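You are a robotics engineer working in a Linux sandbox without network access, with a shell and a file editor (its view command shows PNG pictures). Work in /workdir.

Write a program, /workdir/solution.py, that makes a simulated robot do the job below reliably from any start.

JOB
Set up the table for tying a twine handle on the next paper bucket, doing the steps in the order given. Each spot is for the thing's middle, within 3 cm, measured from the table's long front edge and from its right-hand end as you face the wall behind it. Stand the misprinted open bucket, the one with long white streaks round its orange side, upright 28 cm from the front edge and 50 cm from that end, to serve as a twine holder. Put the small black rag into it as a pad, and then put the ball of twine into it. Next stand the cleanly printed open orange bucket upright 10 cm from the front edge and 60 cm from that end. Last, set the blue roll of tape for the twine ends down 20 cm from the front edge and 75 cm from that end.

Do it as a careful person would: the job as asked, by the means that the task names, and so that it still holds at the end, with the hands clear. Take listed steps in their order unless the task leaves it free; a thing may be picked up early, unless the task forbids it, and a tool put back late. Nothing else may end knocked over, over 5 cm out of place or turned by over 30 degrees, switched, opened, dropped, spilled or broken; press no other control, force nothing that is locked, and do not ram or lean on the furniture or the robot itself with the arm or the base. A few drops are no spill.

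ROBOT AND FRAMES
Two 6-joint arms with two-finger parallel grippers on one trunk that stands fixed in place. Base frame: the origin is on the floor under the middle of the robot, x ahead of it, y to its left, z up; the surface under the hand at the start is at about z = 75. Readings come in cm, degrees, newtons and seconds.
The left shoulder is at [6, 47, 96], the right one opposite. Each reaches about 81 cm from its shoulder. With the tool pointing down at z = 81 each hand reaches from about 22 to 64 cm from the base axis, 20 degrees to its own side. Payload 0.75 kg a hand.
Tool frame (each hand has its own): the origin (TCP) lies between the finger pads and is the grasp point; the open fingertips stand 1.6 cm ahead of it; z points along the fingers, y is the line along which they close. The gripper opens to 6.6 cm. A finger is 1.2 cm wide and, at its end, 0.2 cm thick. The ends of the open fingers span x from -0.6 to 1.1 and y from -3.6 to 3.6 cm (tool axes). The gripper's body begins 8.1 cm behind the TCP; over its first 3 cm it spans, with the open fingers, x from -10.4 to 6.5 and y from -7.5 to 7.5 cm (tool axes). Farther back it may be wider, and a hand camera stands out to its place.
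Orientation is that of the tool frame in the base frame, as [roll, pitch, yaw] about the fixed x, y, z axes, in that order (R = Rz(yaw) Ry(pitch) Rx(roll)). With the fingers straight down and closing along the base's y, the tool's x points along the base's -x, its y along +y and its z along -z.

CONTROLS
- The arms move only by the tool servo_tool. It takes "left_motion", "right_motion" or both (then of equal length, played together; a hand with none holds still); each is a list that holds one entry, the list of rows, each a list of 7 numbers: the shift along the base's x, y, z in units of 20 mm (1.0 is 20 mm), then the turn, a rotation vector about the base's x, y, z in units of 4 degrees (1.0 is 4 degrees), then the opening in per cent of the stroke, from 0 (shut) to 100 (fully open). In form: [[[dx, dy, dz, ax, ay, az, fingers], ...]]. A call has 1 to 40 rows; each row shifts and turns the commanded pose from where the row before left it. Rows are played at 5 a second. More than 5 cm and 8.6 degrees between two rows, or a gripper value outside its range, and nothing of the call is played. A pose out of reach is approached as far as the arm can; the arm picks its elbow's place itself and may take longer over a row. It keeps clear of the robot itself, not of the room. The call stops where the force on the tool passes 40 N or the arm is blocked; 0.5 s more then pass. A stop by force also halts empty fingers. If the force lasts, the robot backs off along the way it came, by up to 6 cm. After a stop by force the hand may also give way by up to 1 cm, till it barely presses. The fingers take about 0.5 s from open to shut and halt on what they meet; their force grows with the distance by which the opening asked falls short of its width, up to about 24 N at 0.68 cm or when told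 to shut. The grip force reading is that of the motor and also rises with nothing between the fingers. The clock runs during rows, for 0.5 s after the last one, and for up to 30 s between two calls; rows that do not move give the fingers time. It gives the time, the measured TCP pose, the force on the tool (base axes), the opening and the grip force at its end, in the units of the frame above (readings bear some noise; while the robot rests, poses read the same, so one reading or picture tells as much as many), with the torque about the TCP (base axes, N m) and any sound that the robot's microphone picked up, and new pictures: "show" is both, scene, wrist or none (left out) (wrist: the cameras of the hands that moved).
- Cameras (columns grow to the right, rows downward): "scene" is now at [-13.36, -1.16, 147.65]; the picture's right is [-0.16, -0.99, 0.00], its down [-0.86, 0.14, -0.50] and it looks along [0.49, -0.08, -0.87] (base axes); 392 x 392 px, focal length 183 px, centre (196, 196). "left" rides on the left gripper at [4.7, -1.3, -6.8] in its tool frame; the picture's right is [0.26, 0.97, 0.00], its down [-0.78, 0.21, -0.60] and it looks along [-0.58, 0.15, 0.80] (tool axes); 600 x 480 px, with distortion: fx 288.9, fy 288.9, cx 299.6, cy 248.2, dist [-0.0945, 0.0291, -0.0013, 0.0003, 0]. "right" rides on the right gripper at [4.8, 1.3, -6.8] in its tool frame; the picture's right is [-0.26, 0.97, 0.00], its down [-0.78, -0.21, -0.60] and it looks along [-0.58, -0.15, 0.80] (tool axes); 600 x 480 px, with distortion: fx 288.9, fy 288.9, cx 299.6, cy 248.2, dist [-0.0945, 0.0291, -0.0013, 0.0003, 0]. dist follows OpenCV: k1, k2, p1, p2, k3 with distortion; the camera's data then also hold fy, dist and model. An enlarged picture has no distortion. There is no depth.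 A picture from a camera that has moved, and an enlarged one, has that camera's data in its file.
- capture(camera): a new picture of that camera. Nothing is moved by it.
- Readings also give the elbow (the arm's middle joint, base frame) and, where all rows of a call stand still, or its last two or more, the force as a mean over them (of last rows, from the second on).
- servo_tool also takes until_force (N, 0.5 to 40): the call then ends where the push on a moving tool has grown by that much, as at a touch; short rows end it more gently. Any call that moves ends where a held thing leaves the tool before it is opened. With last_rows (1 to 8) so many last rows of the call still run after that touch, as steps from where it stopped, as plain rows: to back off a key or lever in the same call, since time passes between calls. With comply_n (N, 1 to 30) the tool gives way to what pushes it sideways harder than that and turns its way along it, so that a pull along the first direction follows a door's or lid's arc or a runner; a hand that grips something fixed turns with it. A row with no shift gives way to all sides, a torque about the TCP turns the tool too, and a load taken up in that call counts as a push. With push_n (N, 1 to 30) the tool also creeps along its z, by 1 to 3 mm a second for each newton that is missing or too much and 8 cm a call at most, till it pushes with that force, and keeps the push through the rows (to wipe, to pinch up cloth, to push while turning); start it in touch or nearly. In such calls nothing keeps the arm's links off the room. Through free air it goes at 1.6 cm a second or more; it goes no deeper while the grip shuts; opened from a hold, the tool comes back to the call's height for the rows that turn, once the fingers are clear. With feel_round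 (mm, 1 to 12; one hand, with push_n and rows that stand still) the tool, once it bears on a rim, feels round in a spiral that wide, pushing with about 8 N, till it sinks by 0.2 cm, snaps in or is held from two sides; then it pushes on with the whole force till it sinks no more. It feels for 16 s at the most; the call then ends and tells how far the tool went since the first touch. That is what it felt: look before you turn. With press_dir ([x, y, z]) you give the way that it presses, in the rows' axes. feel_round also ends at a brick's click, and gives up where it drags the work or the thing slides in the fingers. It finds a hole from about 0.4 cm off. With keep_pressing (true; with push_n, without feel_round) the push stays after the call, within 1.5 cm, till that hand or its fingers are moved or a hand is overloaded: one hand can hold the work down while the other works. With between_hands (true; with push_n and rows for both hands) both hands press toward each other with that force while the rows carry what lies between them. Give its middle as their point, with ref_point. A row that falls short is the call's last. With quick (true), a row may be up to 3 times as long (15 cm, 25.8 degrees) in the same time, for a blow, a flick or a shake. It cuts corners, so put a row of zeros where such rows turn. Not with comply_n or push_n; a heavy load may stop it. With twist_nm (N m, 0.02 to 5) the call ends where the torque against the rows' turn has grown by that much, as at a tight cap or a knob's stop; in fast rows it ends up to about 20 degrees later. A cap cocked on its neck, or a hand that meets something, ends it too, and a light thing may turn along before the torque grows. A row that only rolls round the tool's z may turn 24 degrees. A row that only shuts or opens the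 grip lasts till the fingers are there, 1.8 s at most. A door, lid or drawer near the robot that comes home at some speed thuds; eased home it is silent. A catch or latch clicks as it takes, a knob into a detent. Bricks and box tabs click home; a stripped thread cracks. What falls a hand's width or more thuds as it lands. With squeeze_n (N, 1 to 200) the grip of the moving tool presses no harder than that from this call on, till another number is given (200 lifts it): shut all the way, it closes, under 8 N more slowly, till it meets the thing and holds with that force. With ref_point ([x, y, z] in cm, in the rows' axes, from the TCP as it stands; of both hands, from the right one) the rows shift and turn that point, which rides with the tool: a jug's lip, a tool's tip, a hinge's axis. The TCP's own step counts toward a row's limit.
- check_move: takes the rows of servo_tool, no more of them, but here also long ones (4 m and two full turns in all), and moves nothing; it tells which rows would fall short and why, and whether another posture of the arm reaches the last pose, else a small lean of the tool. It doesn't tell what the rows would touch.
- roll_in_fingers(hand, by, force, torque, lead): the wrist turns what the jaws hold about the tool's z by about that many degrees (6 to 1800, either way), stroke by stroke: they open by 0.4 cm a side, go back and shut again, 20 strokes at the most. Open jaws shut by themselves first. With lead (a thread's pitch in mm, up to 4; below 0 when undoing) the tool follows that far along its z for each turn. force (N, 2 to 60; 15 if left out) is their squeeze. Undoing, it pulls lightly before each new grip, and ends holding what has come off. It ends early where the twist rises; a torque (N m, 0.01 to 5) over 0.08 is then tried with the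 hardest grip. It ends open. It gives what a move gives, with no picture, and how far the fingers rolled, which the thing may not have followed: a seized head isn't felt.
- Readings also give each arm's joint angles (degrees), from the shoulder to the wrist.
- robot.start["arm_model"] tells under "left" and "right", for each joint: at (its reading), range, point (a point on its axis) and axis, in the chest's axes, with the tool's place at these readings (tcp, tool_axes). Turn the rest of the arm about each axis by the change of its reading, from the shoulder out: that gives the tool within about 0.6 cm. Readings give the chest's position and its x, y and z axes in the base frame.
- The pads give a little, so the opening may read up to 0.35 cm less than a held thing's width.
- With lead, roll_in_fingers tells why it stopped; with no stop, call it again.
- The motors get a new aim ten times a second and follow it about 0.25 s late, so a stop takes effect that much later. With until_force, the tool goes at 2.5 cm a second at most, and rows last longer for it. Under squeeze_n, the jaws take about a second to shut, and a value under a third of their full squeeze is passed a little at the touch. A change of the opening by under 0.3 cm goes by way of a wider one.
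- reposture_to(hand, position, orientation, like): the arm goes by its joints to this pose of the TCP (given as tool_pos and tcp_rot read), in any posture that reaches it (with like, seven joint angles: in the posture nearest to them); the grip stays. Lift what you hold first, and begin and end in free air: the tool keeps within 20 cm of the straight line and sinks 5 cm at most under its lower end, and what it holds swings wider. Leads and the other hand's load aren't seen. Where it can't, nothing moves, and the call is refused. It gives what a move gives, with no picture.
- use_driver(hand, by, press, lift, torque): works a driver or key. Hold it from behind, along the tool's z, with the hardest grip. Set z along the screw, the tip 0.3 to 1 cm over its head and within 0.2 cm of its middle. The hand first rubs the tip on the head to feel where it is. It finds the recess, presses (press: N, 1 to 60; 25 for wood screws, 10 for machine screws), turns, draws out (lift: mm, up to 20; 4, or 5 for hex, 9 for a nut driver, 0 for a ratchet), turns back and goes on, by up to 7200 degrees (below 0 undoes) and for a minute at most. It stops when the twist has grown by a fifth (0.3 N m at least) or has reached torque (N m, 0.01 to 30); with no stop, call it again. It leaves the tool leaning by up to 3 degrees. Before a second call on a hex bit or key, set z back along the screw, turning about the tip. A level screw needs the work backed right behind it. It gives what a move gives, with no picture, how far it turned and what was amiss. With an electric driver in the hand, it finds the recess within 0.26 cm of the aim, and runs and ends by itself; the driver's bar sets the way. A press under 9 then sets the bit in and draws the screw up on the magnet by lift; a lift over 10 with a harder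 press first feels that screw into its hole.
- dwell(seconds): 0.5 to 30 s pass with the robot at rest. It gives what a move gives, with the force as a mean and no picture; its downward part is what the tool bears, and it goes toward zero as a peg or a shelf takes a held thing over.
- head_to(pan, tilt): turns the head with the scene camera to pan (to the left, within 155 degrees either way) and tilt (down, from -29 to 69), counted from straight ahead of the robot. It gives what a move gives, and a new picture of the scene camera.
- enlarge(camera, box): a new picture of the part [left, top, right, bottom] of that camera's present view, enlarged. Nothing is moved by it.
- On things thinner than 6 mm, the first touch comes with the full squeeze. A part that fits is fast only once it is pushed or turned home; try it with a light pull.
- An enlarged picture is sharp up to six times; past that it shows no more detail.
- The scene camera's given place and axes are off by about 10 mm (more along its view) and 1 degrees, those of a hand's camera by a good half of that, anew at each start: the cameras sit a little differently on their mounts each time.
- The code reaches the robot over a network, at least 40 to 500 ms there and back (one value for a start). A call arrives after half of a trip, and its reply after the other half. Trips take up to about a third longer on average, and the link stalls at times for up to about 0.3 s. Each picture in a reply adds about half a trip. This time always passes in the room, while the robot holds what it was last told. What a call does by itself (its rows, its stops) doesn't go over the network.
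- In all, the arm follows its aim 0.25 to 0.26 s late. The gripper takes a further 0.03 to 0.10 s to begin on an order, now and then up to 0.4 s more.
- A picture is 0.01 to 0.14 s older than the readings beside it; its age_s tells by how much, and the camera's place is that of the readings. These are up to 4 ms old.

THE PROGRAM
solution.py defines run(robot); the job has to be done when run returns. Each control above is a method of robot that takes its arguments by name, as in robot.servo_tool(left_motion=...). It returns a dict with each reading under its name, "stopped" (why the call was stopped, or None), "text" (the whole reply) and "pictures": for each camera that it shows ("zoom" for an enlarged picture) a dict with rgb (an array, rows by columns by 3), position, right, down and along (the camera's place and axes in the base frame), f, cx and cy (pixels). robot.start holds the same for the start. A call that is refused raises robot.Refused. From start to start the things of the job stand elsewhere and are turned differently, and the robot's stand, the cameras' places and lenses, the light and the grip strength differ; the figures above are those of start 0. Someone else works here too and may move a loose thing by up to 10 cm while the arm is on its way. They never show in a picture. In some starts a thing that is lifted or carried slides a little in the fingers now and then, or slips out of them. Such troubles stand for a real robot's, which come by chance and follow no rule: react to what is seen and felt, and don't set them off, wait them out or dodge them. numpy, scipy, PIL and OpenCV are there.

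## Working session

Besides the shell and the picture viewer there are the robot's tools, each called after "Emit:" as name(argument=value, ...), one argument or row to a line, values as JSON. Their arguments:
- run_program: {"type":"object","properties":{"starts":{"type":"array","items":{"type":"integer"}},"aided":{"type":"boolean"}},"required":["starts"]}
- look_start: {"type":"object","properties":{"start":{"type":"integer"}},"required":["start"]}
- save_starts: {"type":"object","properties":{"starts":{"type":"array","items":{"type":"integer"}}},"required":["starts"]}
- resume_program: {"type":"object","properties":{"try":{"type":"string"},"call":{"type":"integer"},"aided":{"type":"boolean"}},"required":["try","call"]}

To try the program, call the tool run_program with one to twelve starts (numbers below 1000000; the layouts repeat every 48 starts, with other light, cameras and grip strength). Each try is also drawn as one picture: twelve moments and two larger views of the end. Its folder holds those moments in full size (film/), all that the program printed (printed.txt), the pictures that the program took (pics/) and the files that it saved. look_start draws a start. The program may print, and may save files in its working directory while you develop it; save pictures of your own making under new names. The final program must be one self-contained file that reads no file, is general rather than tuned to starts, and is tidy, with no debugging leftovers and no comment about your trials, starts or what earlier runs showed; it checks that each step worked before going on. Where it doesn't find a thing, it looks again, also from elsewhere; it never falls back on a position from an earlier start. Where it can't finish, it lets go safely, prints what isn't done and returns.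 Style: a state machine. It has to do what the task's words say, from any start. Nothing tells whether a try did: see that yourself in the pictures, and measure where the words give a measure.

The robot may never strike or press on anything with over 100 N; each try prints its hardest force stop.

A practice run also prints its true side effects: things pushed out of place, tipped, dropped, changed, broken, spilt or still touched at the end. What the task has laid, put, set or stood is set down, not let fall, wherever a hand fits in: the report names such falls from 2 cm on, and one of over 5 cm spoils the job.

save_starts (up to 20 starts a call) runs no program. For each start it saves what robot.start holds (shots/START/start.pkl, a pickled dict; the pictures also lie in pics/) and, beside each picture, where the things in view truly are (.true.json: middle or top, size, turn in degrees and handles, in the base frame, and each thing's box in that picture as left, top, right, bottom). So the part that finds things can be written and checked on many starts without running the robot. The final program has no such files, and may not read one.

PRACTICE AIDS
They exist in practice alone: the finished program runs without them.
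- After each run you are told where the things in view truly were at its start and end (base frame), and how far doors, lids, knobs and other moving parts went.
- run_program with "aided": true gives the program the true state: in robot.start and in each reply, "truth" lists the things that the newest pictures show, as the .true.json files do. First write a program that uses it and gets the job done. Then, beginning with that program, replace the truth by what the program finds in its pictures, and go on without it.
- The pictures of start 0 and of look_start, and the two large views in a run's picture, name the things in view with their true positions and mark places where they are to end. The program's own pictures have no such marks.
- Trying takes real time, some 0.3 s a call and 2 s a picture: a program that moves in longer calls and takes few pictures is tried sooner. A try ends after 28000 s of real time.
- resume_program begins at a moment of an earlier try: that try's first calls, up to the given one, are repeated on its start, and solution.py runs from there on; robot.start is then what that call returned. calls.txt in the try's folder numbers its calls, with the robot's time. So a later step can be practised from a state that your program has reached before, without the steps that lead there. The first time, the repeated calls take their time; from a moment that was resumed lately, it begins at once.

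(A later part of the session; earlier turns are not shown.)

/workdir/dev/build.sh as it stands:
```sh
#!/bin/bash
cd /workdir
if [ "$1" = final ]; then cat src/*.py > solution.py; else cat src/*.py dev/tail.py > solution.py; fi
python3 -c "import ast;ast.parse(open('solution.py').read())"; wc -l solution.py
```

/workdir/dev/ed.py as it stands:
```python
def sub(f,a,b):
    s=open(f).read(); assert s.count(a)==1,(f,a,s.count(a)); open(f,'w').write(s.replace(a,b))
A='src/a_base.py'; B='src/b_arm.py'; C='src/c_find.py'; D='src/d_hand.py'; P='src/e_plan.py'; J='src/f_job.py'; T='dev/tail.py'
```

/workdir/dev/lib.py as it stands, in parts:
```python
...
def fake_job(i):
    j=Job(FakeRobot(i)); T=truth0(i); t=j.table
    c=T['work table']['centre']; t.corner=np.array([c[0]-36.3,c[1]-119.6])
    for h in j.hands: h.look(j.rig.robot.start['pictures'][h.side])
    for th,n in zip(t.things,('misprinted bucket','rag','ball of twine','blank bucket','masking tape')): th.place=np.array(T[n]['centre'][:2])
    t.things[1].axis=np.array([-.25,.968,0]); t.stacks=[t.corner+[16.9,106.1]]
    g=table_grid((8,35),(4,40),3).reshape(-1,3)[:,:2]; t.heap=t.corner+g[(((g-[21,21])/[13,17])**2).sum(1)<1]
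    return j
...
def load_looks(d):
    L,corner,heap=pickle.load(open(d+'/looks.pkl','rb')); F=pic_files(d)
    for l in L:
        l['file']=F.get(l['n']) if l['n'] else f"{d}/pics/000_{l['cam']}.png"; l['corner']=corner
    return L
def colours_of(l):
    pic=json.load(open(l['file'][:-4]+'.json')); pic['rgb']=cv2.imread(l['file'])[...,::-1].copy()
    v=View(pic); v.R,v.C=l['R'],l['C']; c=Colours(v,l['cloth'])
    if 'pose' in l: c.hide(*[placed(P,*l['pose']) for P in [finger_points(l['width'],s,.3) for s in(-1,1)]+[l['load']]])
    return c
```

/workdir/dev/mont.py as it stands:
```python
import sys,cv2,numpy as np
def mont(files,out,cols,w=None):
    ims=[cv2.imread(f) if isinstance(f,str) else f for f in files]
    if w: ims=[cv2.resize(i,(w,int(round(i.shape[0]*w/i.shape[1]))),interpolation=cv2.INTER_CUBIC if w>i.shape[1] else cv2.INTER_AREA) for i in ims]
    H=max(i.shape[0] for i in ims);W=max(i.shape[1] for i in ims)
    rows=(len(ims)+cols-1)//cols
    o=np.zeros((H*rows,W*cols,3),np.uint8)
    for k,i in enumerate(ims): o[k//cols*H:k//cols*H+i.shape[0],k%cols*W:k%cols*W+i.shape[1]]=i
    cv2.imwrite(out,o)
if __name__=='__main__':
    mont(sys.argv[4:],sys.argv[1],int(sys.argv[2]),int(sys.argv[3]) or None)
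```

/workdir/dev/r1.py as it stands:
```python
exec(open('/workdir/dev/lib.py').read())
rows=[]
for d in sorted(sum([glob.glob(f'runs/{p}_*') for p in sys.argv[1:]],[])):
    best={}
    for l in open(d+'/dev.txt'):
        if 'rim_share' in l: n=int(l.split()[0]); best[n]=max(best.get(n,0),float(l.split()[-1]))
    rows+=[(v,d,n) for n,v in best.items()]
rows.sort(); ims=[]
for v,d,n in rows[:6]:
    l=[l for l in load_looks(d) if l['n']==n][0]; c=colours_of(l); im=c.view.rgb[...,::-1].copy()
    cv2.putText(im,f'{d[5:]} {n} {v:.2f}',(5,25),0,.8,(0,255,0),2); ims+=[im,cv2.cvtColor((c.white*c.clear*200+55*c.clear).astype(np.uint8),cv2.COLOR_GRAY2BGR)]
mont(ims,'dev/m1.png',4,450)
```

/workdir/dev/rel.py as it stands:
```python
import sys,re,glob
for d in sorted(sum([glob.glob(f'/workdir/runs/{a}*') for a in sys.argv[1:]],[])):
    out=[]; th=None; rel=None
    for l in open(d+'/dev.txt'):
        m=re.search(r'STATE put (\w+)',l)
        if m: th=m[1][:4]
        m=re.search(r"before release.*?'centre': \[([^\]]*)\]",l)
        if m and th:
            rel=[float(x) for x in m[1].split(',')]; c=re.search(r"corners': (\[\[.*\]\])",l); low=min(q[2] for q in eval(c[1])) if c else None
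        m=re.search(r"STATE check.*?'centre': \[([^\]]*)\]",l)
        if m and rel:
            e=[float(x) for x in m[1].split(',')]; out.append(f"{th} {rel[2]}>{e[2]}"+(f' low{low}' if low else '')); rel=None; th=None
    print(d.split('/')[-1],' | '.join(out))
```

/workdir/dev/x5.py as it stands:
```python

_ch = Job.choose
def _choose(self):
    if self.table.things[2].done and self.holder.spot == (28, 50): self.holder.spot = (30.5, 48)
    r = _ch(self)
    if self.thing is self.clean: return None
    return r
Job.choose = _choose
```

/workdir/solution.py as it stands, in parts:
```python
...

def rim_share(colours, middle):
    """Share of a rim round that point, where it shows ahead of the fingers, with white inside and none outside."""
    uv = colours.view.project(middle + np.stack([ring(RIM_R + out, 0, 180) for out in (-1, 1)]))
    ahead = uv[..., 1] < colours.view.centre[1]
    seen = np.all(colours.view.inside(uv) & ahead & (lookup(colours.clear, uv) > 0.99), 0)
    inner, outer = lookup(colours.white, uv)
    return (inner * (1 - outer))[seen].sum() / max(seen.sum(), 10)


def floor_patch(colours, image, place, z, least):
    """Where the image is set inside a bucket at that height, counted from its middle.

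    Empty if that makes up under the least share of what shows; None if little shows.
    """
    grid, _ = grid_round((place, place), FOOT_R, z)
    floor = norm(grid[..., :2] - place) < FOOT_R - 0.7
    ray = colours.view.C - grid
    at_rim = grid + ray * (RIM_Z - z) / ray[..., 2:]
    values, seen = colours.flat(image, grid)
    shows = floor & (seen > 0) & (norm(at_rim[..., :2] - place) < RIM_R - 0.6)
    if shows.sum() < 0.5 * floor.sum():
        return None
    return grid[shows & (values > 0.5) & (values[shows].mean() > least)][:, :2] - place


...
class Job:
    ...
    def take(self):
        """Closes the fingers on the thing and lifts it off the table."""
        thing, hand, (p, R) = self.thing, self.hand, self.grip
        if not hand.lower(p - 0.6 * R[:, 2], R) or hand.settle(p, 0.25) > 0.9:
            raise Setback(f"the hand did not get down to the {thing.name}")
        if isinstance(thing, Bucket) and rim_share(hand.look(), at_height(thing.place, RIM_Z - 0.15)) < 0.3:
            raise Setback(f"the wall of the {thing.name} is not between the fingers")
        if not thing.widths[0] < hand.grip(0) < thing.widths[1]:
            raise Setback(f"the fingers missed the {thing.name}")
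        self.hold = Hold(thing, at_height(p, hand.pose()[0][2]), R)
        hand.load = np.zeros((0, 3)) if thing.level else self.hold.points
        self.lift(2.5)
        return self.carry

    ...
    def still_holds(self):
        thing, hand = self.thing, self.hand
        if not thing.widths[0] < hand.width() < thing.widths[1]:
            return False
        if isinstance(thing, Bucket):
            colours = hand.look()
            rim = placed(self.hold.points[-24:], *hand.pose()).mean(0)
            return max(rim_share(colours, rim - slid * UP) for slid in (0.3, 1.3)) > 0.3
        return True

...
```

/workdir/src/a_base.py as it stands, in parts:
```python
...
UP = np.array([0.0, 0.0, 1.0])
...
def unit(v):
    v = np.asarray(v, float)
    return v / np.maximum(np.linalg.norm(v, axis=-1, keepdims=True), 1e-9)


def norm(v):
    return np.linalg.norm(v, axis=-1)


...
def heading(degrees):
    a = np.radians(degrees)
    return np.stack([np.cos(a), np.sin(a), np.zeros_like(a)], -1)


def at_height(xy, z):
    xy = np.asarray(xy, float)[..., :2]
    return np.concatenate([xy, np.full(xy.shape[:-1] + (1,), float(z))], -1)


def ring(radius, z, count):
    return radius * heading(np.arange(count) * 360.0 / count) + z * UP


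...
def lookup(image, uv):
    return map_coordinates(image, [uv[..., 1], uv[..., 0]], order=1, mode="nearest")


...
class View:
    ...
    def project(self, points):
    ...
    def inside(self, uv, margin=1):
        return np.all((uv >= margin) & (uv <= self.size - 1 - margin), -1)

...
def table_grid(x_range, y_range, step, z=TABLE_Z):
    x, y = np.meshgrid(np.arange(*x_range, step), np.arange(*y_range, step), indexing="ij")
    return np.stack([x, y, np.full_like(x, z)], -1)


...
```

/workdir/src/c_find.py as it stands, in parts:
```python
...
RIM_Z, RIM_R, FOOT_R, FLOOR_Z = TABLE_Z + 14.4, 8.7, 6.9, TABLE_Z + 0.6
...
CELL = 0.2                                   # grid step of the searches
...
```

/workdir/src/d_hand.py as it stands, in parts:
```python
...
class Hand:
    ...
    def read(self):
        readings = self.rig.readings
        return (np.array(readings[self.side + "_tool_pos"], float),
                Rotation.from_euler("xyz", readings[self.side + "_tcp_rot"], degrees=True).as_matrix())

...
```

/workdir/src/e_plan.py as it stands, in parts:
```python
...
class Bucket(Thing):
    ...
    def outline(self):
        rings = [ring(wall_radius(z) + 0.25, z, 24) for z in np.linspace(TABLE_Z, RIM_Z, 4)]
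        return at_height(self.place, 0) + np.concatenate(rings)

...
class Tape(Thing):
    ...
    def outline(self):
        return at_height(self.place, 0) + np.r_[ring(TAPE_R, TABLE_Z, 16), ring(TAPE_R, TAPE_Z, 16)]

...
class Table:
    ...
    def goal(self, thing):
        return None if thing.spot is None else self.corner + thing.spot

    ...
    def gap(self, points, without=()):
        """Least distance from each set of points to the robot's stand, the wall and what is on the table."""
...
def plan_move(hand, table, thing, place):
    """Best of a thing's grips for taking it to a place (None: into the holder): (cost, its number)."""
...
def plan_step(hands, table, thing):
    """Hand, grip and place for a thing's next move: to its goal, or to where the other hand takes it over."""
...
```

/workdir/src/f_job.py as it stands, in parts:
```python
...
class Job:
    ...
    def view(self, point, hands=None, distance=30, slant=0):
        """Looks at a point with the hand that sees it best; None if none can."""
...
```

Emit:
run_program(
  starts=[17,23],
  aided=true,
)

```text
start 17: the program ran to its end; ended at 421 s after 243 calls; force stops 0; side effects: none; picture: runs/023_start17/film.png
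truly, at the start (base frame, cm): misprinted bucket middle [29.0, -2.0, 82.2], turned -90.0 degrees; work table middle [56.4, 66.4, 37.5], turned -90.0 degrees; rag middle [60.3, -28.0, 76.3], its own corners [[58.6, -23.7, 76.4], [61.0, -33.3, 76.4], [60.5, -32.7, 75.3], [58.1, -23.0, 75.3]], 33% lying open; ball of twine middle [49.5, 12.2, 78.6], turned -5.0 degrees; blank bucket middle [31.6, 18.2, 82.2], turned -20.0 degrees; masking tape middle [53.1, 27.2, 76.2], turned -25.0 degrees; twine length middle [35.1, -16.6, 75.1]; twine length middle [34.3, -25.1, 77.3]; twine length middle [33.2, -24.3, 76.7]; twine length middle [38.3, -21.6, 76.8]; twine length middle [38.3, -19.2, 75.8]; twine length middle [33.3, -24.5, 76.6]; twine length middle [33.4, -24.6, 76.5]; twine length middle [38.9, -19.4, 75.8]; twine length middle [33.3, -24.6, 76.4]; twine length middle [28.7, -23.0, 75.1]
truly, at the end (base frame, cm): misprinted bucket middle [50.6, -5.2, 82.2], turned -87.0 degrees; work table middle [56.4, 66.4, 37.5], turned -90.0 degrees; rag middle [52.1, -5.7, 77.0], its own corners [[48.5, -9.0, 77.1], [57.3, -3.9, 77.9], [56.4, -2.5, 76.3], [48.4, -8.9, 76.1]], 38% lying open; ball of twine middle [49.4, -1.8, 80.0], turned 86.0 degrees; blank bucket middle [31.6, 18.2, 82.2], turned -20.0 degrees; masking tape middle [53.1, 27.2, 76.2], turned -25.0 degrees; finished bucket middle [37.0, 52.9, 96.1], turned 60.0 degrees; finished bucket middle [37.0, 52.9, 95.2], turned 50.0 degrees; finished bucket middle [37.0, 52.9, 94.3], turned 70.0 degrees; finished bucket middle [37.0, 52.9, 93.5], turned 40.0 degrees; finished bucket middle [37.0, 52.9, 92.6], turned 80.0 degrees; finished bucket middle [37.0, 52.9, 91.7], turned 60.0 degrees; finished bucket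 middle [37.0, 52.9, 90.8], turned 30.0 degrees; finished bucket middle [37.0, 52.9, 90.0], turned 70.0 degrees; finished bucket middle [37.0, 52.9, 89.1], turned 50.0 degrees; finished bucket middle [37.0, 52.9, 88.2], turned 90.0 degrees
The misprinted bucket stands 0.9 cm from its spot.
The rag is in the holder.
The ball of twine is in the holder.
The misprinted bucket is no longer on its spot.
Setback: the wall of the misprinted bucket is not between the fingers.
Setback: the misprinted bucket is not in the fingers.
Setback: the misprinted bucket is not in the fingers.
Setback: the wall of the misprinted bucket is not between the fingers.
Setback: the wall of the misprinted bucket is not between the fingers.
Setback: the wall of the misprinted bucket is not between the fingers.
The misprinted bucket stands 0.1 cm from its spot.
Not done: the clean bucket is not in its place.
Not done: the tape is not in its place.

start 23: the program ran to its end; ended at 385 s after 236 calls; force stops 0; side effects: none; picture: runs/023_start23/film.png
truly, at the start (base frame, cm): misprinted bucket middle [33.6, 3.0, 82.2], turned 7.0 degrees; work table middle [56.4, 71.4, 37.5], turned -90.0 degrees; rag middle [60.3, -23.0, 76.3], its own corners [[58.6, -18.6, 76.4], [61.0, -28.3, 76.4], [60.5, -27.6, 75.3], [58.1, -18.0, 75.3]], 33% lying open; ball of twine middle [49.8, 18.3, 78.6], turned -157.0 degrees; blank bucket middle [29.1, 23.4, 82.2], turned 89.0 degrees; masking tape middle [45.9, 31.1, 76.2], turned 103.0 degrees; finished bucket middle [37.0, 57.9, 96.1], turned 60.0 degrees; finished bucket middle [37.0, 57.9, 95.2], turned 50.0 degrees; finished bucket middle [37.0, 57.9, 94.3], turned 70.0 degrees; finished bucket middle [37.0, 57.9, 93.5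], turned 40.0 degrees; twine length middle [35.1, -11.6, 75.1]; finished bucket middle [37.0, 57.9, 92.6], turned 80.0 degrees; twine length middle [34.3, -20.1, 77.3]; twine length middle [38.3, -16.6, 76.8]; twine length middle [33.2, -19.3, 76.7]; finished bucket middle [37.0, 57.9, 91.7], turned 60.0 degrees
truly, at the end (base frame, cm): misprinted bucket middle [48.2, 1.8, 82.2], turned 12.0 degrees; work table middle [56.4, 71.4, 37.5], turned -90.0 degrees; rag middle [49.0, 3.6, 77.1], its own corners [[44.9, 0.8, 77.2], [53.9, 5.0, 77.7], [53.4, 6.1, 76.7], [46.2, 0.3, 76.1]], 34% lying open; ball of twine middle [50.5, -0.9, 79.9], turned -142.0 degrees; blank bucket middle [29.1, 23.4, 82.2], turned 89.0 degrees; masking tape middle [45.9, 31.1, 76.2], turned 103.0 degrees; finished bucket middle [37.0, 57.9, 96.1], turned 60.0 degrees; finished bucket middle [37.0, 57.9, 95.2], turned 50.0 degrees; finished bucket middle [37.0, 57.9, 94.3], turned 70.0 degrees; finished bucket middle [37.0, 57.9, 93.5], turned 40.0 degrees; finished bucket middle [37.0, 57.9, 92.6], turned 80.0 degrees; finished bucket middle [37.0, 57.9, 91.7], turned 60.0 degrees; twine length middle [37.6, -35.1, 77.1]; finished bucket middle [37.0, 57.9, 90.8], turned 30.0 degrees; twine length middle [39.7, -37.0, 77.1]; twine length middle [39.0, -37.6, 76.5]
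The misprinted bucket stands 0.3 cm from its spot.
The rag is in the holder.
The ball of twine is in the holder.
The misprinted bucket is no longer on its spot.
Setback: the wall of the misprinted bucket is not between the fingers.
Setback: the wall of the misprinted bucket is not between the fingers.
Setback: the wall of the misprinted bucket is not between the fingers.
Setback: the wall of the misprinted bucket is not between the fingers.
Setback: the misprinted bucket is not in the fingers.
Setback: the wall of the misprinted bucket is not between the fingers.
Setback: the wall of the misprinted bucket is not between the fingers.
Setback: the wall of the misprinted bucket is not between the fingers.
Setback: the wall of the misprinted bucket is not between the fingers.
Not done: the misprinted bucket is not in its place.
Not done: the clean bucket is not in its place.
Not done: the tape is not in its place.
```

```bash
cd /workdir; for d in runs/023*; do tac $d/dev.txt | awk '{print} /STATE reach misp/{exit}' | tac | cut -c1-170; done; python3 dev/rel.py 023
```

```text
220 STATE reach misprinted bucket {'at': 220, 'centre': [47.0, -4.0, 82.2], 'tilt': 0}
220    plan misprinted bucket right 163 [50.8 -5.2] 0.7s
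221   r p[37.13 -3.66 99.96] ln10 yw75 lag[-0.04 -0.06 -0.19] F[-12.4, -20.4, -7.9] w4.67 t389.9   
222   look r innov[ 0.02 -0.08 -0.01] [0.06 0.07 0.1 ]
222    find misprinted bucket: True [46.9 -4. ]  err[-0.1  0. ] at222 z82.2 tilt0
223   r p[38.07 -2.72 93.63] ln11 yw75 lag[ 0.02 -0.02  0.33] F[2.7, 2.5, 7.8] w4.67 t392.4   
224   look r innov[ 0.   -0.08  0.02] [-0.02  0.07  0.02]
224    find misprinted bucket: True [47.2 -4.1]  err[ 0.2 -0.1] at224 z82.2 tilt0
224 STATE take misprinted bucket {'at': 224, 'centre': [47.0, -4.0, 82.2], 'tilt': 0}
225   r p[38.39 -2.49 91.19] ln11 yw76 lag[-0.09  0.01  0.38] F[2.3, 3.7, 5.9] w4.67 t394.6   
226   r p[38.77 -2.36 89.29] ln11 yw76 lag[-0.07 -0.13  0.2 ] F[-1.6, -3.3, 4.9] w4.67 t396.1   
227   r p[39.09 -2.12 87.96] ln11 yw76 lag[-0.02 -0.09  0.16] F[-1.5, -1.6, 4.1] w4.67 t397.3   
228   r p[39.16 -2.02 87.42] ln11 yw76 lag[-0.04 -0.16  0.18] F[-1.3, -2.8, 4.7] w4.67 t398.4   
229   look r innov[-0.04  0.03 -0.19] [ 0.24  0.06 -0.06]
229     rim_share 0.5354026
230   r p[39.12 -1.99 87.12] ln11 yw76 lag[-0.04 -0.16  0.07] F[-6.8, -10.0, 2.7] w0.0 t400.3 HELD[ 1.07 -7.75  5.44] z82.2 tl0  
231    MOVED rag [48.3, -4.9, 77.1] 230 [47.0, -5.8, 77.5]
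231    MOVED ball of twine [46.2, -0.5, 80.0] 230 [45.3, -1.4, 80.5]
231   r p[38.72 -2.51 88.27] ln8 yw76 lag[-0.39 -0.56 -2.32] F[-3.6, -5.0, -9.4] w0.0 t402.4 HELD[ 1.32 -7.61  5.75] z82.7 tl5  
232    MOVED rag [47.0, -5.8, 77.5] 231 [47.5, -5.1, 79.7]
232    MOVED ball of twine [45.3, -1.4, 80.5] 231 [45.7, -0.6, 82.8]
232   r p[39.16 -1.92 90.54] ln9 yw76 lag[-0.36 -0.47 -1.45] F[-8.8, -11.6, -7.8] w0.0 t403.7 HELD[ 1.31 -7.52  5.84] z84.9 tl5  
233   look r innov[ 0.09  0.04 -0.11] [0.05 0.3  0.15]
233     rim_share 0.0011027463
233     rim_share 0.9554950540715997
233 STATE carry misprinted bucket {'at': 233, 'centre': [46.6, -4.2, 84.9], 'tilt': 5}
234    MOVED rag [47.5, -5.1, 79.7] 233 [51.2, -6.4, 78.6]
234    MOVED ball of twine [45.7, -0.6, 82.8] 233 [48.8, -2.5, 81.6]
234   r p[42.2  -6.25 89.22] ln11 yw95 lag[-0.33 -0.34 -0.41] F[-15.6, -15.6, -2.7] w0.0 t407.7 HELD[ 1.36 -7.41  5.79] z83.8 tl3  
235   look r innov[ 0.   -0.03  0.23] [-0.44 -0.15 -0.03]
235     rim_share 0.0
235     rim_share 0.7710525194803873
235 STATE put misprinted bucket {'at': 235, 'centre': [50.1, -5.9, 83.8], 'tilt': 3}
236    MOVED rag [51.2, -6.4, 78.6] 235 [52.1, -5.7, 77.1]
236    MOVED ball of twine [48.8, -2.5, 81.6] 235 [49.4, -1.9, 80.1]
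236   r p[42.6  -5.8  87.48] ln12 yw96 lag[0.07 0.12 0.92] F[2.4, 2.5, 10.5] w0.0 t409.7 HELD[ 1.35 -7.55  5.67] z82.3 tl1  
237   r p[42.55 -5.73 87.31] ln12 yw96 lag[0.02 0.19 1.11] F[1.3, 3.1, 12.2] w0.0 t410.8 HELD[ 1.33 -7.59  5.64] z82.2 tl0  
237    before release {'at': 237, 'centre': [50.6, -5.2, 82.2], 'tilt': 0}
238   r p[42.41 -6.04 86.19] ln11 yw96 lag[-0.12 -0.13  0.  ] F[-0.3, 1.2, 3.6] w4.56 t412.3   
239   r p[41.93 -7.32 98.13] ln9 yw96 lag[-0.09  0.03 -2.3 ] F[-1.4, -1.4, -8.9] w4.56 t415.2   
240   r p[ 42.02  -7.33 100.99] ln9 yw96 lag[-0.07  0.05 -1.69] F[-6.3, -4.8, -8.4] w4.56 t416.7   
240 STATE check misprinted bucket {'at': 240, 'centre': [50.6, -5.2, 82.2], 'tilt': 0}
241   look r innov[ 0.19 -0.04  0.1 ] [-0.05  0.16  0.07]
241    find misprinted bucket: True [50.7 -5.3]  err[ 0.1 -0.1] at241 z82.2 tilt0
241 STATE choose misprinted bucket {'at': 241, 'centre': [50.6, -5.2, 82.2], 'tilt': 0}
242   r p[ 30.47 -37.93 107.92] ln1 yw0 lag[ 0.46  0.07 -0.09] F[11.9, 4.7, 4.5] w4.56 t421.0   
243    find misprinted bucket: True [50.6 -5.1]  err[-0.   0.1] at243 z82.2 tilt0
243    find clean bucket: True [31.6 18.3]  err[-0.   0.1] at243 z82.2 tilt0
243    find tape: True [53.1 27.2]  err[-0.  0.] at243 z76.2 tilt0
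243 END [ 20.3 -53.2] [array([37.9, 52.9])] 80
236 STATE reach misprinted bucket {'at': 236, 'centre': [48.2, 1.8, 82.2], 'tilt': 0}
236 STATE give_up misprinted bucket {'at': 236, 'centre': [48.2, 1.8, 82.2], 'tilt': 0}
236 END [ 20.1 -47.6] [array([37.7, 59.2])] 77
023_start17 misp 82.3>82.2 | rag 81.4>77.2 low77.9 | ball 79.1>78.6 | ball 81.2>79.9 | misp 82.2>82.2
023_start23 misp 82.2>82.2 | rag 81.8>77.3 low77.8 | ball 80.9>80.3
```

```bash
cd /workdir; sed -i 's/for v,d,n in rows\[:6\]/for v,d,n in rows[::2][:6]/' dev/r1.py; python3 dev/r1.py 023
```

```text
(no output)
```

View /workdir/dev/m1.png

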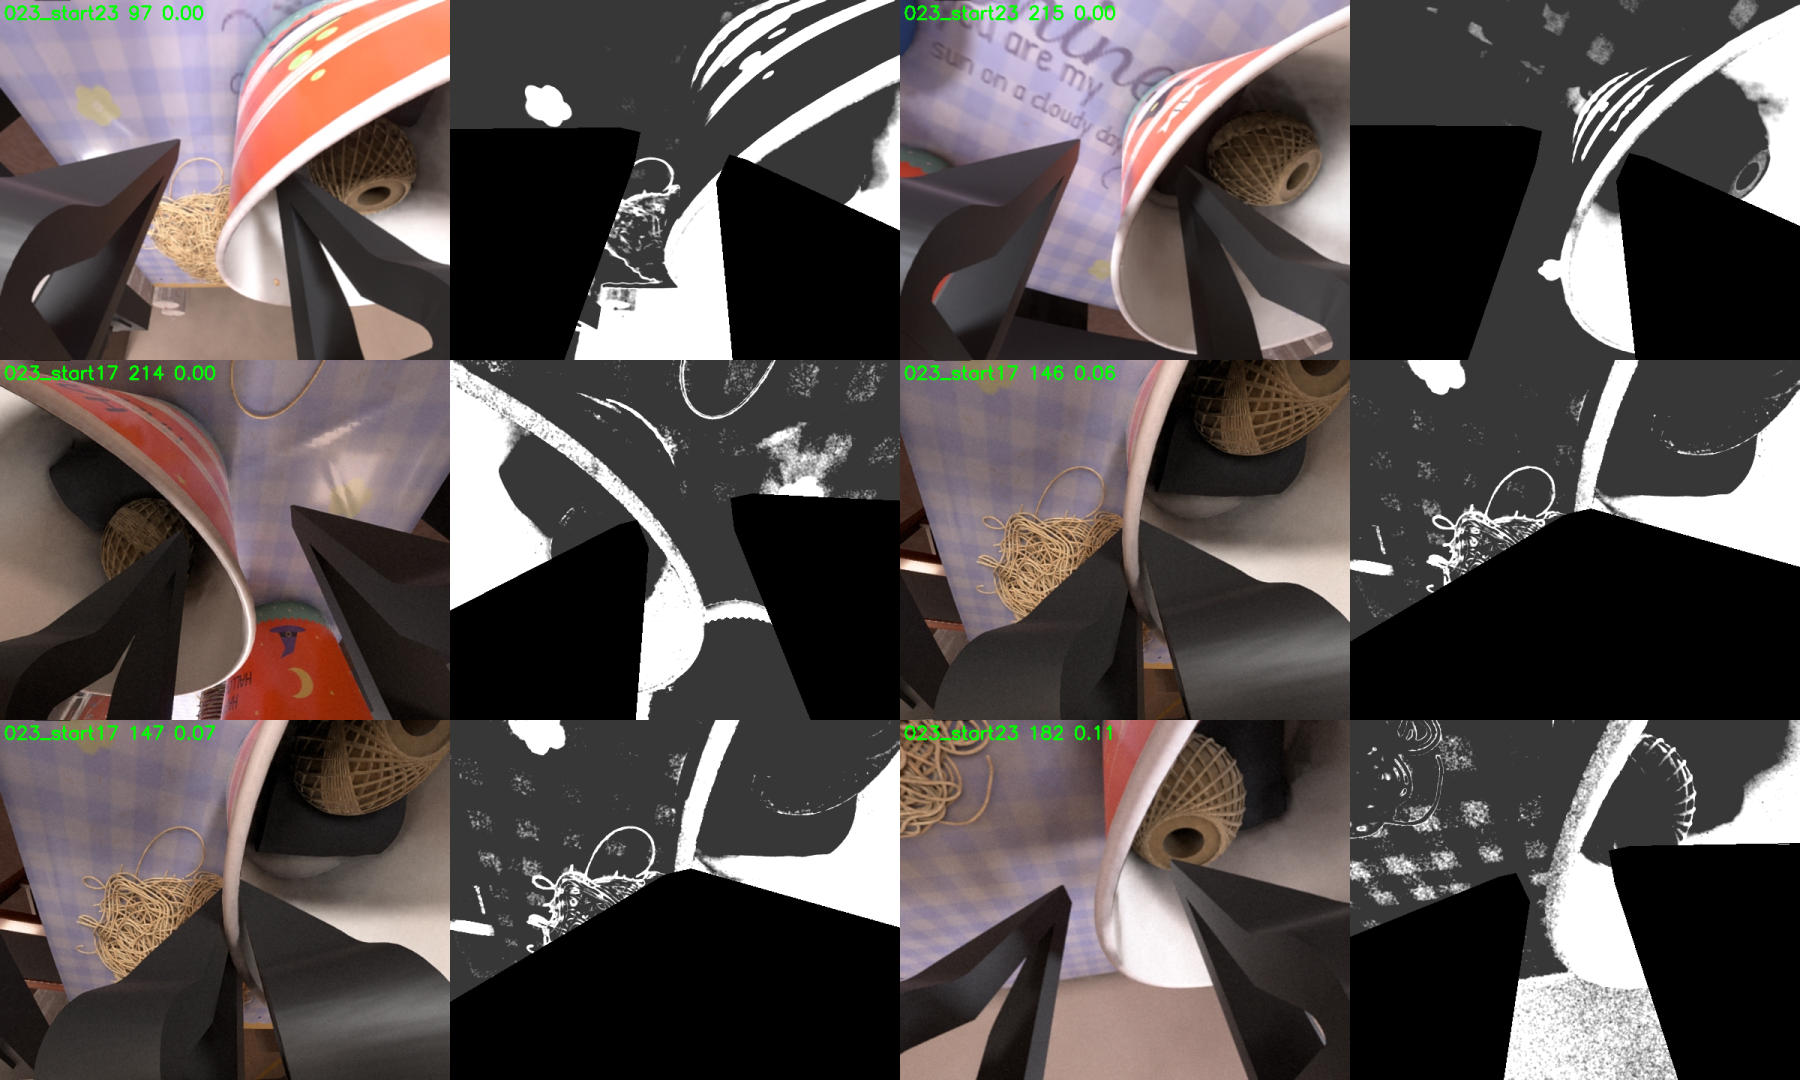

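```bash
cd /workdir; cat > dev/r2.py <<'E'
exec(open('/workdir/dev/lib.py').read())
def rs(colours, middle, outs, far):
    uv = colours.view.project(middle + np.stack([ring(RIM_R + out, 0, 180) for out in (*outs, far)]))
    ok = colours.view.inside(uv) & (uv[..., 1] < colours.view.centre[1]) & (lookup(colours.clear, uv) > 0.99)
    white = lookup(colours.white, uv) * ok
    seen = ok[-1] & ok[len(outs)//2]
    return (white[:-1].max(0) * (1 - white[-1]))[seen].sum() / max(seen.sum(), 10)
rows={'take':[],'held':[]}
V=[(np.arange(-1,.61,.2),1.0),(np.arange(-1,.41,.2),0.9),(np.arange(-.8,.41,.2),0.8)]
for d in sorted(sum([glob.glob(f'runs/{p}_*') for p in sys.argv[1:]],[])):
    N={}; place=None; L={l['n']:l for l in load_looks(d)}
    for l in open(d+'/dev.txt'):
        if 'STATE take' in l and 'bucket' in l: name='misprinted bucket' if 'misp' in l else 'blank bucket'; first=True; pl=last[name]
        if 'bucket: True' in l:
            last=globals().setdefault('last',{}); last['misprinted bucket' if 'misp' in l else 'blank bucket']=np.array(l.split('[')[1].split(']')[0].split(),float)
        if 'rim_share' in l:
            n=int(l.split()[0])
            if n in N: continue
            N[n]=1; k=L[n]; c=colours_of(k); p,R=k['pose']
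            if first: mid=at_height(pl,RIM_Z-.15); g=(p,R); rel=(mid-p)@R; first=False; kind='take'
            else: mid=p+R@rel-0.4*UP; kind='held'
            out=unit(at_height(p-mid,0))
            rows[kind].append((d[5:],n,[[rs(c,mid+s,*v) for s in (0*UP,-.9*UP,2.5*UP,1.6*UP,5*UP,2.3*out,-2.3*out,4*out,-4*out)] for v in V]))
for kind,r in rows.items():
    A=np.array([x[2] for x in r]); print(kind,len(r),'  true, low.9, up2.5, up1.6, up5, +2.3, -2.3, +4, -4')
    for i in range(len(V)): print(' min',A[:,i].min(0),'\n p10',np.percentile(A[:,i],10,axis=0),'\n med',np.median(A[:,i],0),'\n max',A[:,i].max(0),'\n')
    print([(r[i][:2],A[i,0,:2]) for i in np.argsort(A[:,0,0])[:4]])
E
python3 dev/r2.py 018 020 021 023
```

```text
take 54   true, low.9, up2.5, up1.6, up5, +2.3, -2.3, +4, -4
 min [0.5  0.01 0.   0.   0.   0.   0.   0.   0.  ] 
 p10 [0.59 0.71 0.   0.03 0.   0.01 0.   0.   0.  ] 
 med [0.9  0.99 0.3  0.58 0.   0.17 0.   0.06 0.  ] 
 max [1.   1.   0.7  0.9  0.   0.63 0.62 0.5  0.5 ] 

 min [0.44 0.   0.   0.   0.   0.   0.   0.   0.  ] 
 p10 [0.61 0.8  0.   0.   0.   0.   0.   0.   0.  ] 
 med [0.9  1.   0.3  0.52 0.   0.17 0.   0.09 0.  ] 
 max [1.   1.   0.7  0.9  0.1  0.65 0.6  0.69 0.57] 

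 min [0.5 0.  0.  0.  0.  0.  0.  0.  0. ] 
 p10 [0.65 0.79 0.   0.   0.   0.01 0.   0.   0.  ] 
 med [0.9  1.   0.3  0.51 0.   0.16 0.   0.12 0.  ] 
 max [1.   1.   0.7  0.9  0.1  0.56 0.59 0.69 0.6 ] 

[(('018_start5', 48), array([0.5 , 0.94])), (('021_start10', 123), array([0.5, 0.7])), (('023_start23', 128), array([0.5 , 0.01])), (('021_start10', 18), array([0.51, 0.85]))]
held 82   true, low.9, up2.5, up1.6, up5, +2.3, -2.3, +4, -4
 min [0.51 0.1  0.   0.   0.   0.   0.   0.   0.  ] 
 p10 [0.7  0.71 0.   0.4  0.   0.   0.   0.   0.  ] 
 med [0.83 0.98 0.4  0.6  0.   0.2  0.   0.06 0.  ] 
 max [1.   1.   0.8  1.   0.2  0.66 0.86 0.52 0.73] 

 min [0.38 0.1  0.   0.   0.   0.   0.   0.   0.  ] 
 p10 [0.6  0.77 0.01 0.34 0.   0.   0.   0.   0.  ] 
 med [0.89 0.98 0.4  0.6  0.   0.2  0.   0.06 0.  ] 
 max [1.   1.   0.8  1.   0.2  0.66 0.86 0.54 0.73] 

 min [0.2 0.1 0.  0.  0.  0.  0.  0.  0. ] 
 p10 [0.7  0.8  0.   0.34 0.   0.   0.   0.   0.  ] 
 med [0.9  0.98 0.39 0.6  0.   0.17 0.   0.08 0.  ] 
 max [1.   1.   0.8  1.   0.3  0.57 0.86 0.52 0.72] 

[(('021_start16', 24), array([0.51, 0.7 ])), (('021_start14', 22), array([0.51, 0.8 ])), (('021_start25', 24), array([0.58, 0.1 ])), (('021_start10', 126), array([0.6, 0.7]))]
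```

```bash
cd /workdir; sed -i 's/0, 180) for out in (\*outs/0, 720) for out in (*outs/; s/max(seen.sum(), 10)/max(seen.sum(), 12)/' dev/r2.py; sed -i 's/^V=.*/V=[(np.arange(-1,.61,.2),1.0),(np.arange(-.8,.41,.2),0.8),(np.arange(-.6,.41,.2),0.8)]/' dev/r2.py;  python3 dev/r2.py 018 020 021 023
```

```text
take 54   true, low.9, up2.5, up1.6, up5, +2.3, -2.3, +4, -4
 min [0.69 0.01 0.   0.   0.   0.   0.   0.   0.  ] 
 p10 [0.88 0.77 0.   0.1  0.   0.01 0.   0.   0.  ] 
 med [1.   0.99 0.81 0.97 0.   0.23 0.01 0.14 0.  ] 
 max [1.   1.   1.   1.   0.17 0.6  0.66 0.62 0.88] 

 min [0.55 0.   0.   0.   0.   0.   0.   0.   0.  ] 
 p10 [0.89 0.82 0.   0.   0.   0.02 0.   0.   0.  ] 
 med [1.   0.99 0.89 0.95 0.   0.22 0.01 0.18 0.01] 
 max [1.   1.   1.   1.   0.25 0.54 0.56 0.7  0.94] 

 min [0.53 0.   0.   0.   0.   0.   0.   0.   0.  ] 
 p10 [0.87 0.63 0.   0.   0.   0.02 0.   0.   0.  ] 
 med [1.   0.99 0.9  0.95 0.   0.19 0.01 0.16 0.01] 
 max [1.   1.   1.   1.   0.33 0.6  0.53 0.68 0.93] 

[(('023_start17', 184), array([0.69, 0.66])), (('023_start23', 215), array([0.77, 0.84])), (('023_start23', 143), array([0.81, 0.61])), (('023_start23', 97), array([0.83, 0.69]))]
held 82   true, low.9, up2.5, up1.6, up5, +2.3, -2.3, +4, -4
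 min [0.77 0.17 0.   0.   0.   0.   0.   0.   0.  ] 
 p10 [0.89 0.87 0.01 0.89 0.   0.   0.   0.   0.  ] 
 med [0.99 0.99 1.   1.   0.   0.21 0.   0.13 0.  ] 
 max [1.   1.   1.   1.   0.67 0.6  0.89 0.54 0.66] 

 min [0.24 0.15 0.   0.   0.   0.   0.   0.   0.  ] 
 p10 [0.9  0.88 0.   0.82 0.   0.   0.   0.   0.  ] 
 med [1.   1.   0.97 1.   0.   0.2  0.   0.13 0.  ] 
 max [1.   1.   1.   1.   0.75 0.64 0.86 0.46 0.65] 

 min [0.12 0.   0.   0.   0.   0.   0.   0.   0.  ] 
 p10 [0.88 0.87 0.03 0.77 0.   0.   0.   0.   0.  ] 
 med [0.99 1.   0.95 1.   0.   0.16 0.   0.12 0.  ] 
 max [1.   1.   1.   1.   0.83 0.64 0.81 0.45 0.65] 

[(('018_start2', 22), array([0.77, 0.78])), (('021_start25', 24), array([0.79, 0.17])), (('018_start2', 20), array([0.83, 0.92])), (('023_start17', 235), array([0.84, 0.93]))]
```

```bash
cd /workdir; cat > /tmp/f5.py <<'E'
exec(open('dev/ed.py').read())
s=open(C).read(); a=s.index('def rim_share'); b=s.index('def floor_patch')
s=s[:a]+'''def rim_share(colours, middle):
    """Share of a rim round that point, where it shows ahead of the fingers, that is white with none outside it."""
    uv = colours.view.project(middle + np.stack([ring(RIM_R + out, 0, 720) for out in (1, 0, *np.arange(-1, 0.7, 0.2))]))
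    shows = colours.view.inside(uv) & (uv[..., 1] < colours.view.centre[1]) & (lookup(colours.clear, uv) > 0.99)
    white, seen = lookup(colours.white, uv) * shows, shows[0] & shows[1]
    return (white[1:].max(0) * (1 - white[0]))[seen].sum() / max(seen.sum(), 12)


'''+s[b:]
open(C,'w').write(s)
sub(J,"RIM_Z - 0.15)) < 0.3:","RIM_Z - 0.15)) < 0.55:")
sub(J,"for slid in (0.3, 1.3)) > 0.3","for slid in (0.3, 1.3)) > 0.55")
E
python3 /tmp/f5.py; dev/build.sh; cat dev/x5.py >> solution.py
```

```text
1678 solution.py
```

Emit:
run_program(
  starts=[18,24],
  aided=true,
)

```text
start 18: the program ran to its end; ended at 316 s after 151 calls; force stops 0; side effects: none; picture: runs/024_start18/film.png
truly, at the start (base frame, cm): misprinted bucket middle [29.0, -2.0, 82.2], turned -90.0 degrees; work table middle [56.4, 66.4, 37.5], turned -90.0 degrees; rag middle [60.3, -28.0, 76.3], its own corners [[58.6, -23.7, 76.4], [61.0, -33.3, 76.4], [60.5, -32.7, 75.3], [58.1, -23.0, 75.3]], 33% lying open; ball of twine middle [52.2, 14.7, 78.6], turned -37.0 degrees; blank bucket middle [31.6, 18.2, 82.2], turned -20.0 degrees; masking tape middle [54.7, 30.0, 76.2], turned 142.0 degrees; finished bucket middle [37.0, 52.9, 96.1], turned 60.0 degrees; finished bucket middle [37.0, 52.9, 95.2], turned 50.0 degrees; finished bucket middle [37.0, 52.9, 94.3], turned 70.0 degrees; finished bucket middle [37.0, 52.9, 93.5], turned 40.0 degrees; finished bucket middle [37.0, 52.9, 92.6], turned 80.0 degrees; twine length middle [35.1, -16.6, 75.1]; finished bucket middle [37.0, 52.9, 91.7], turned 60.0 degrees; twine length middle [34.3, -25.1, 77.3]; twine length middle [33.2, -24.3, 76.7]; twine length middle [38.3, -21.6, 76.8]
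truly, at the end (base frame, cm): misprinted bucket middle [50.3, -5.2, 82.2], turned -103.0 degrees; work table middle [56.4, 66.4, 37.5], turned -90.0 degrees; ball of twine middle [52.3, -2.0, 80.7], turned 20.0 degrees; blank bucket middle [31.6, 18.2, 82.2], turned -20.0 degrees; masking tape middle [54.7, 30.0, 76.2], turned 142.0 degrees; finished bucket middle [37.0, 52.9, 96.1], turned 60.0 degrees; finished bucket middle [37.0, 52.9, 95.2], turned 50.0 degrees; finished bucket middle [37.0, 52.9, 94.3], turned 70.0 degrees; finished bucket middle [37.0, 52.9, 93.5], turned 40.0 degrees; finished bucket middle [37.0, 52.9, 92.6], turned 80.0 degrees; finished bucket middle [37.0, 52.9, 91.7], turned 60.0 degrees; finished bucket middle [37.0, 52.9, 90.8], turned 30.0 degrees; finished bucket middle [37.0, 52.9, 90.0], turned 70.0 degrees; finished bucket middle [37.0, 52.9, 89.1], turned 50.0 degrees; finished bucket middle [37.0, 52.9, 88.2], turned 90.0 degrees; finished bucket middle [37.0, 52.9, 87.4], turned 70.0 degrees
The misprinted bucket stands 0.7 cm from its spot.
The rag is in the holder.
The ball of twine is 6 cm from where it was seen.
The ball of twine is in the holder.
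The misprinted bucket is no longer on its spot.
The misprinted bucket stands 0.5 cm from its spot.
Not done: the clean bucket is not in its place.
Not done: the tape is not in its place.

start 24: the program ran to its end; ended at 229 s after 117 calls; force stops 0; side effects: none; picture: runs/024_start24/film.png
truly, at the start (base frame, cm): misprinted bucket middle [30.9, 2.6, 82.2], turned -176.0 degrees; work table middle [56.4, 71.4, 37.5], turned -90.0 degrees; rag middle [60.3, -23.0, 76.3], its own corners [[58.6, -18.7, 76.4], [61.0, -28.3, 76.4], [60.5, -27.7, 75.3], [58.1, -18.0, 75.3]], 33% lying open; ball of twine middle [49.6, 17.2, 78.6], turned -105.0 degrees; blank bucket middle [33.0, 22.9, 82.2], turned 4.0 degrees; masking tape middle [52.7, 30.2, 76.2], turned -173.0 degrees; twine length middle [35.1, -11.6, 75.1]; twine length middle [38.3, -16.6, 76.8]; finished bucket middle [37.0, 57.9, 96.1], turned 60.0 degrees; twine length middle [38.3, -14.2, 75.8]; twine length middle [34.3, -20.1, 77.3]; twine length middle [33.2, -19.3, 76.7]; twine length middle [38.9, -14.4, 75.8]; twine length middle [33.3, -19.5, 76.6]; finished bucket middle [37.0, 57.9, 95.2], turned 50.0 degrees; twine length middle [33.4, -19.6, 76.5]
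truly, at the end (base frame, cm): misprinted bucket middle [50.7, -0.4, 82.2], turned -174.0 degrees; work table middle [56.4, 71.4, 37.5], turned -90.0 degrees; rag middle [51.3, 1.5, 77.2], its own corners [[48.8, -2.7, 77.1], [54.6, 4.8, 78.6], [54.1, 5.4, 76.7], [50.2, -2.9, 76.0]], 35% lying open; ball of twine middle [53.4, -2.9, 80.1], turned -91.0 degrees; blank bucket middle [33.0, 22.9, 82.2], turned 4.0 degrees; masking tape middle [52.7, 30.2, 76.2], turned -173.0 degrees; finished bucket middle [37.0, 57.9, 96.1], turned 60.0 degrees; finished bucket middle [37.0, 57.9, 95.2], turned 50.0 degrees; finished bucket middle [37.0, 57.9, 94.3], turned 70.0 degrees; finished bucket middle [37.0, 57.9, 93.5], turned 40.0 degrees; finished bucket middle [37.0, 57.9, 92.6], turned 80.0 degrees; finished bucket middle [37.0, 57.9, 91.7], turned 60.0 degrees; finished bucket middle [37.0, 57.9, 90.8], turned 30.0 degrees; twine length middle [37.6, -35.1, 77.1]; finished bucket middle [37.0, 57.9, 90.0], turned 70.0 degrees; twine length middle [39.7, -37.0, 77.1]
The misprinted bucket stands 0.7 cm from its spot.
The rag is in the holder.
The ball of twine is in the holder.
The misprinted bucket is no longer on its spot.
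The misprinted bucket stands 0.4 cm from its spot.
Not done: the clean bucket is not in its place.
Not done: the tape is not in its place.
```

```bash
cd /workdir; grep -h rim_share runs/024_*/dev.txt | awk '{printf "%.2f ", $3}'; python3 dev/rel.py 024
```

```text
1.00 1.00 1.00 1.00 1.00 0.99 0.98 0.98 0.99 1.00 1.00 1.00 1.00 1.00 0.92 0.99 0.96 0.99 0.98 0.97 024_start18 misp 82.3>82.2 | rag 81.3>77.1 low78.3 | ball 79.0>78.6 | ball 81.7>80.8 | misp 82.2>82.2
024_start24 misp 82.3>82.2 | rag 81.5>77.5 low77.8 | ball 81.3>80.4 | misp 82.2>82.2
```

```bash
cd /workdir; cat > dev/mc.py <<'E'
exec(open('/workdir/dev/lib.py').read())
seed=int(sys.argv[1]); rng=np.random.default_rng(seed); T0=time.time(); kinds=[int(a) for a in sys.argv[3:]]
J={}
while time.time()-T0<float(sys.argv[2]):
    i=int(rng.choice([0,9,13,2,23,4,7,3,8,16,12,25])); k=int(rng.choice(kinds))
    if i not in J: j=fake_job(i); J[i]=j,[t.place.copy() for t in j.table.things]
    j,P=J[i]; t=j.table
    for n,th in enumerate(t.things): th.place=P[n].copy() if n>=k else t.goal(th)
    g=table_grid((-6,6),(-6,6),CELL).reshape(-1,3); a=heading(rng.uniform(-60,40)); j.holder.covered=g[(abs(g@a)<5.5)&(abs(np.cross(g,a)[:,2])<3.2)][:,:2] if k==2 else np.zeros((0,2))
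    th=t.things[k]
    while True:
        d=rng.uniform(5,10)*heading(rng.uniform(0,360))[:2]; th.place=P[k]+d
        if t.gap(th.outline(),[th])>0.81 and th.place[0]>t.corner[0]+th.radius and norm(t.heap-th.place).min()>th.radius: break
    t0=time.time()
    try:
        h,n,place=plan_step(j.hands,t,th); c=plan_move(h,t,th,place)[0]; direct=place is None or th.spot is not None and norm(place-t.goal(th))<.1
        print(th.name[:5],i,d.round(0),(th.place-t.corner).round(0),h.side[0],f'{c:.1f}','direct' if direct else 'relay',f'{time.time()-t0:.0f}s',flush=True)
    except Setback: print(th.name[:5],i,d.round(0),(th.place-t.corner).round(0),th.place.round(0),'FAIL',flush=True)
E
export OMP_NUM_THREADS=1 OPENBLAS_NUM_THREADS=1; (python3 dev/mc.py 1 500 2 1 > /tmp/mc1.txt &  python3 dev/mc.py 2 500 0 3 4 1 > /tmp/mc2.txt; wait); cat /tmp/mc?.txt | cut -c1-5 | sort | uniq -c; grep -h FAIL /tmp/mc?.txt | sort; cat /tmp/mc?.txt | grep -v FAIL | awk '$(NF-2)>12' | sort | head -40
```

```text
     51 ball 
     68 clean
     71 mispr
      9 rag 0
     29 rag 1
     27 rag 2
      9 rag 3
     16 rag 4
     11 rag 7
      8 rag 8
     10 rag 9
     70 tape 
rag 12 [6. 1.] [46. 26.] [ 72. -22.] FAIL
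rag 12 [7. 4.] [48. 29.] [ 73. -19.] FAIL
rag 12 [8. 6.] [48. 32.] [ 73. -17.] FAIL
rag 12 [9. 3.] [50. 28.] [ 75. -20.] FAIL
rag 25 [5. 6.] [46. 31.] [ 71. -17.] FAIL
rag 8 [8. 4.] [49. 29.] [ 74. -29.] FAIL
rag 8 [9. 0.] [50. 26.] [ 75. -33.] FAIL
ball  12 [ 8. -5.] [40. 63.] l 13.1 direct 6s
ball  12 [-8.  0.] [24. 69.] l 14.3 direct 7s
ball  12 [-8.  4.] [24. 73.] l 16.8 direct 8s
ball  25 [ 2. -5.] [34. 62.] l 15.8 direct 10s
ball  25 [ 7. -1.] [39. 66.] l 15.3 direct 9s
ball  25 [-4.  6.] [28. 73.] l 14.8 direct 6s
ball  25 [-9.  2.] [23. 69.] l 20.2 direct 6s
rag 12 [ 1. -6.] [41. 19.] r 14.8 direct 10s
rag 12 [ 1. -8.] [41. 17.] r 14.9 direct 8s
rag 12 [ 5. -5.] [45. 20.] r 17.9 direct 4s
rag 12 [-2.  9.] [38. 34.] r 16.6 direct 6s
rag 12 [-5.  8.] [35. 33.] r 18.4 direct 8s
rag 12 [6. 1.] [46. 26.] r 19.1 direct 3s
rag 25 [ 0. 10.] [41. 35.] r 15.7 direct 5s
rag 25 [ 2. -9.] [42. 16.] r 14.2 direct 9s
rag 25 [ 6. -2.] [47. 23.] r 18.1 direct 3s
rag 25 [ 6. -3.] [46. 22.] r 17.6 direct 4s
rag 25 [-2.  9.] [38. 34.] r 16.1 direct 7s
rag 25 [-2. -7.] [39. 18.] r 13.6 direct 7s
rag 25 [-2. -9.] [39. 16.] r 12.9 direct 7s
rag 25 [0. 7.] [40. 32.] r 15.2 direct 6s
rag 25 [0. 8.] [40. 33.] r 15.0 direct 6s
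rag 25 [2. 6.] [42. 32.] r 16.2 direct 5s
rag 25 [2. 8.] [42. 33.] r 16.2 direct 4s
rag 25 [4. 6.] [45. 31.] r 18.4 direct 5s
```

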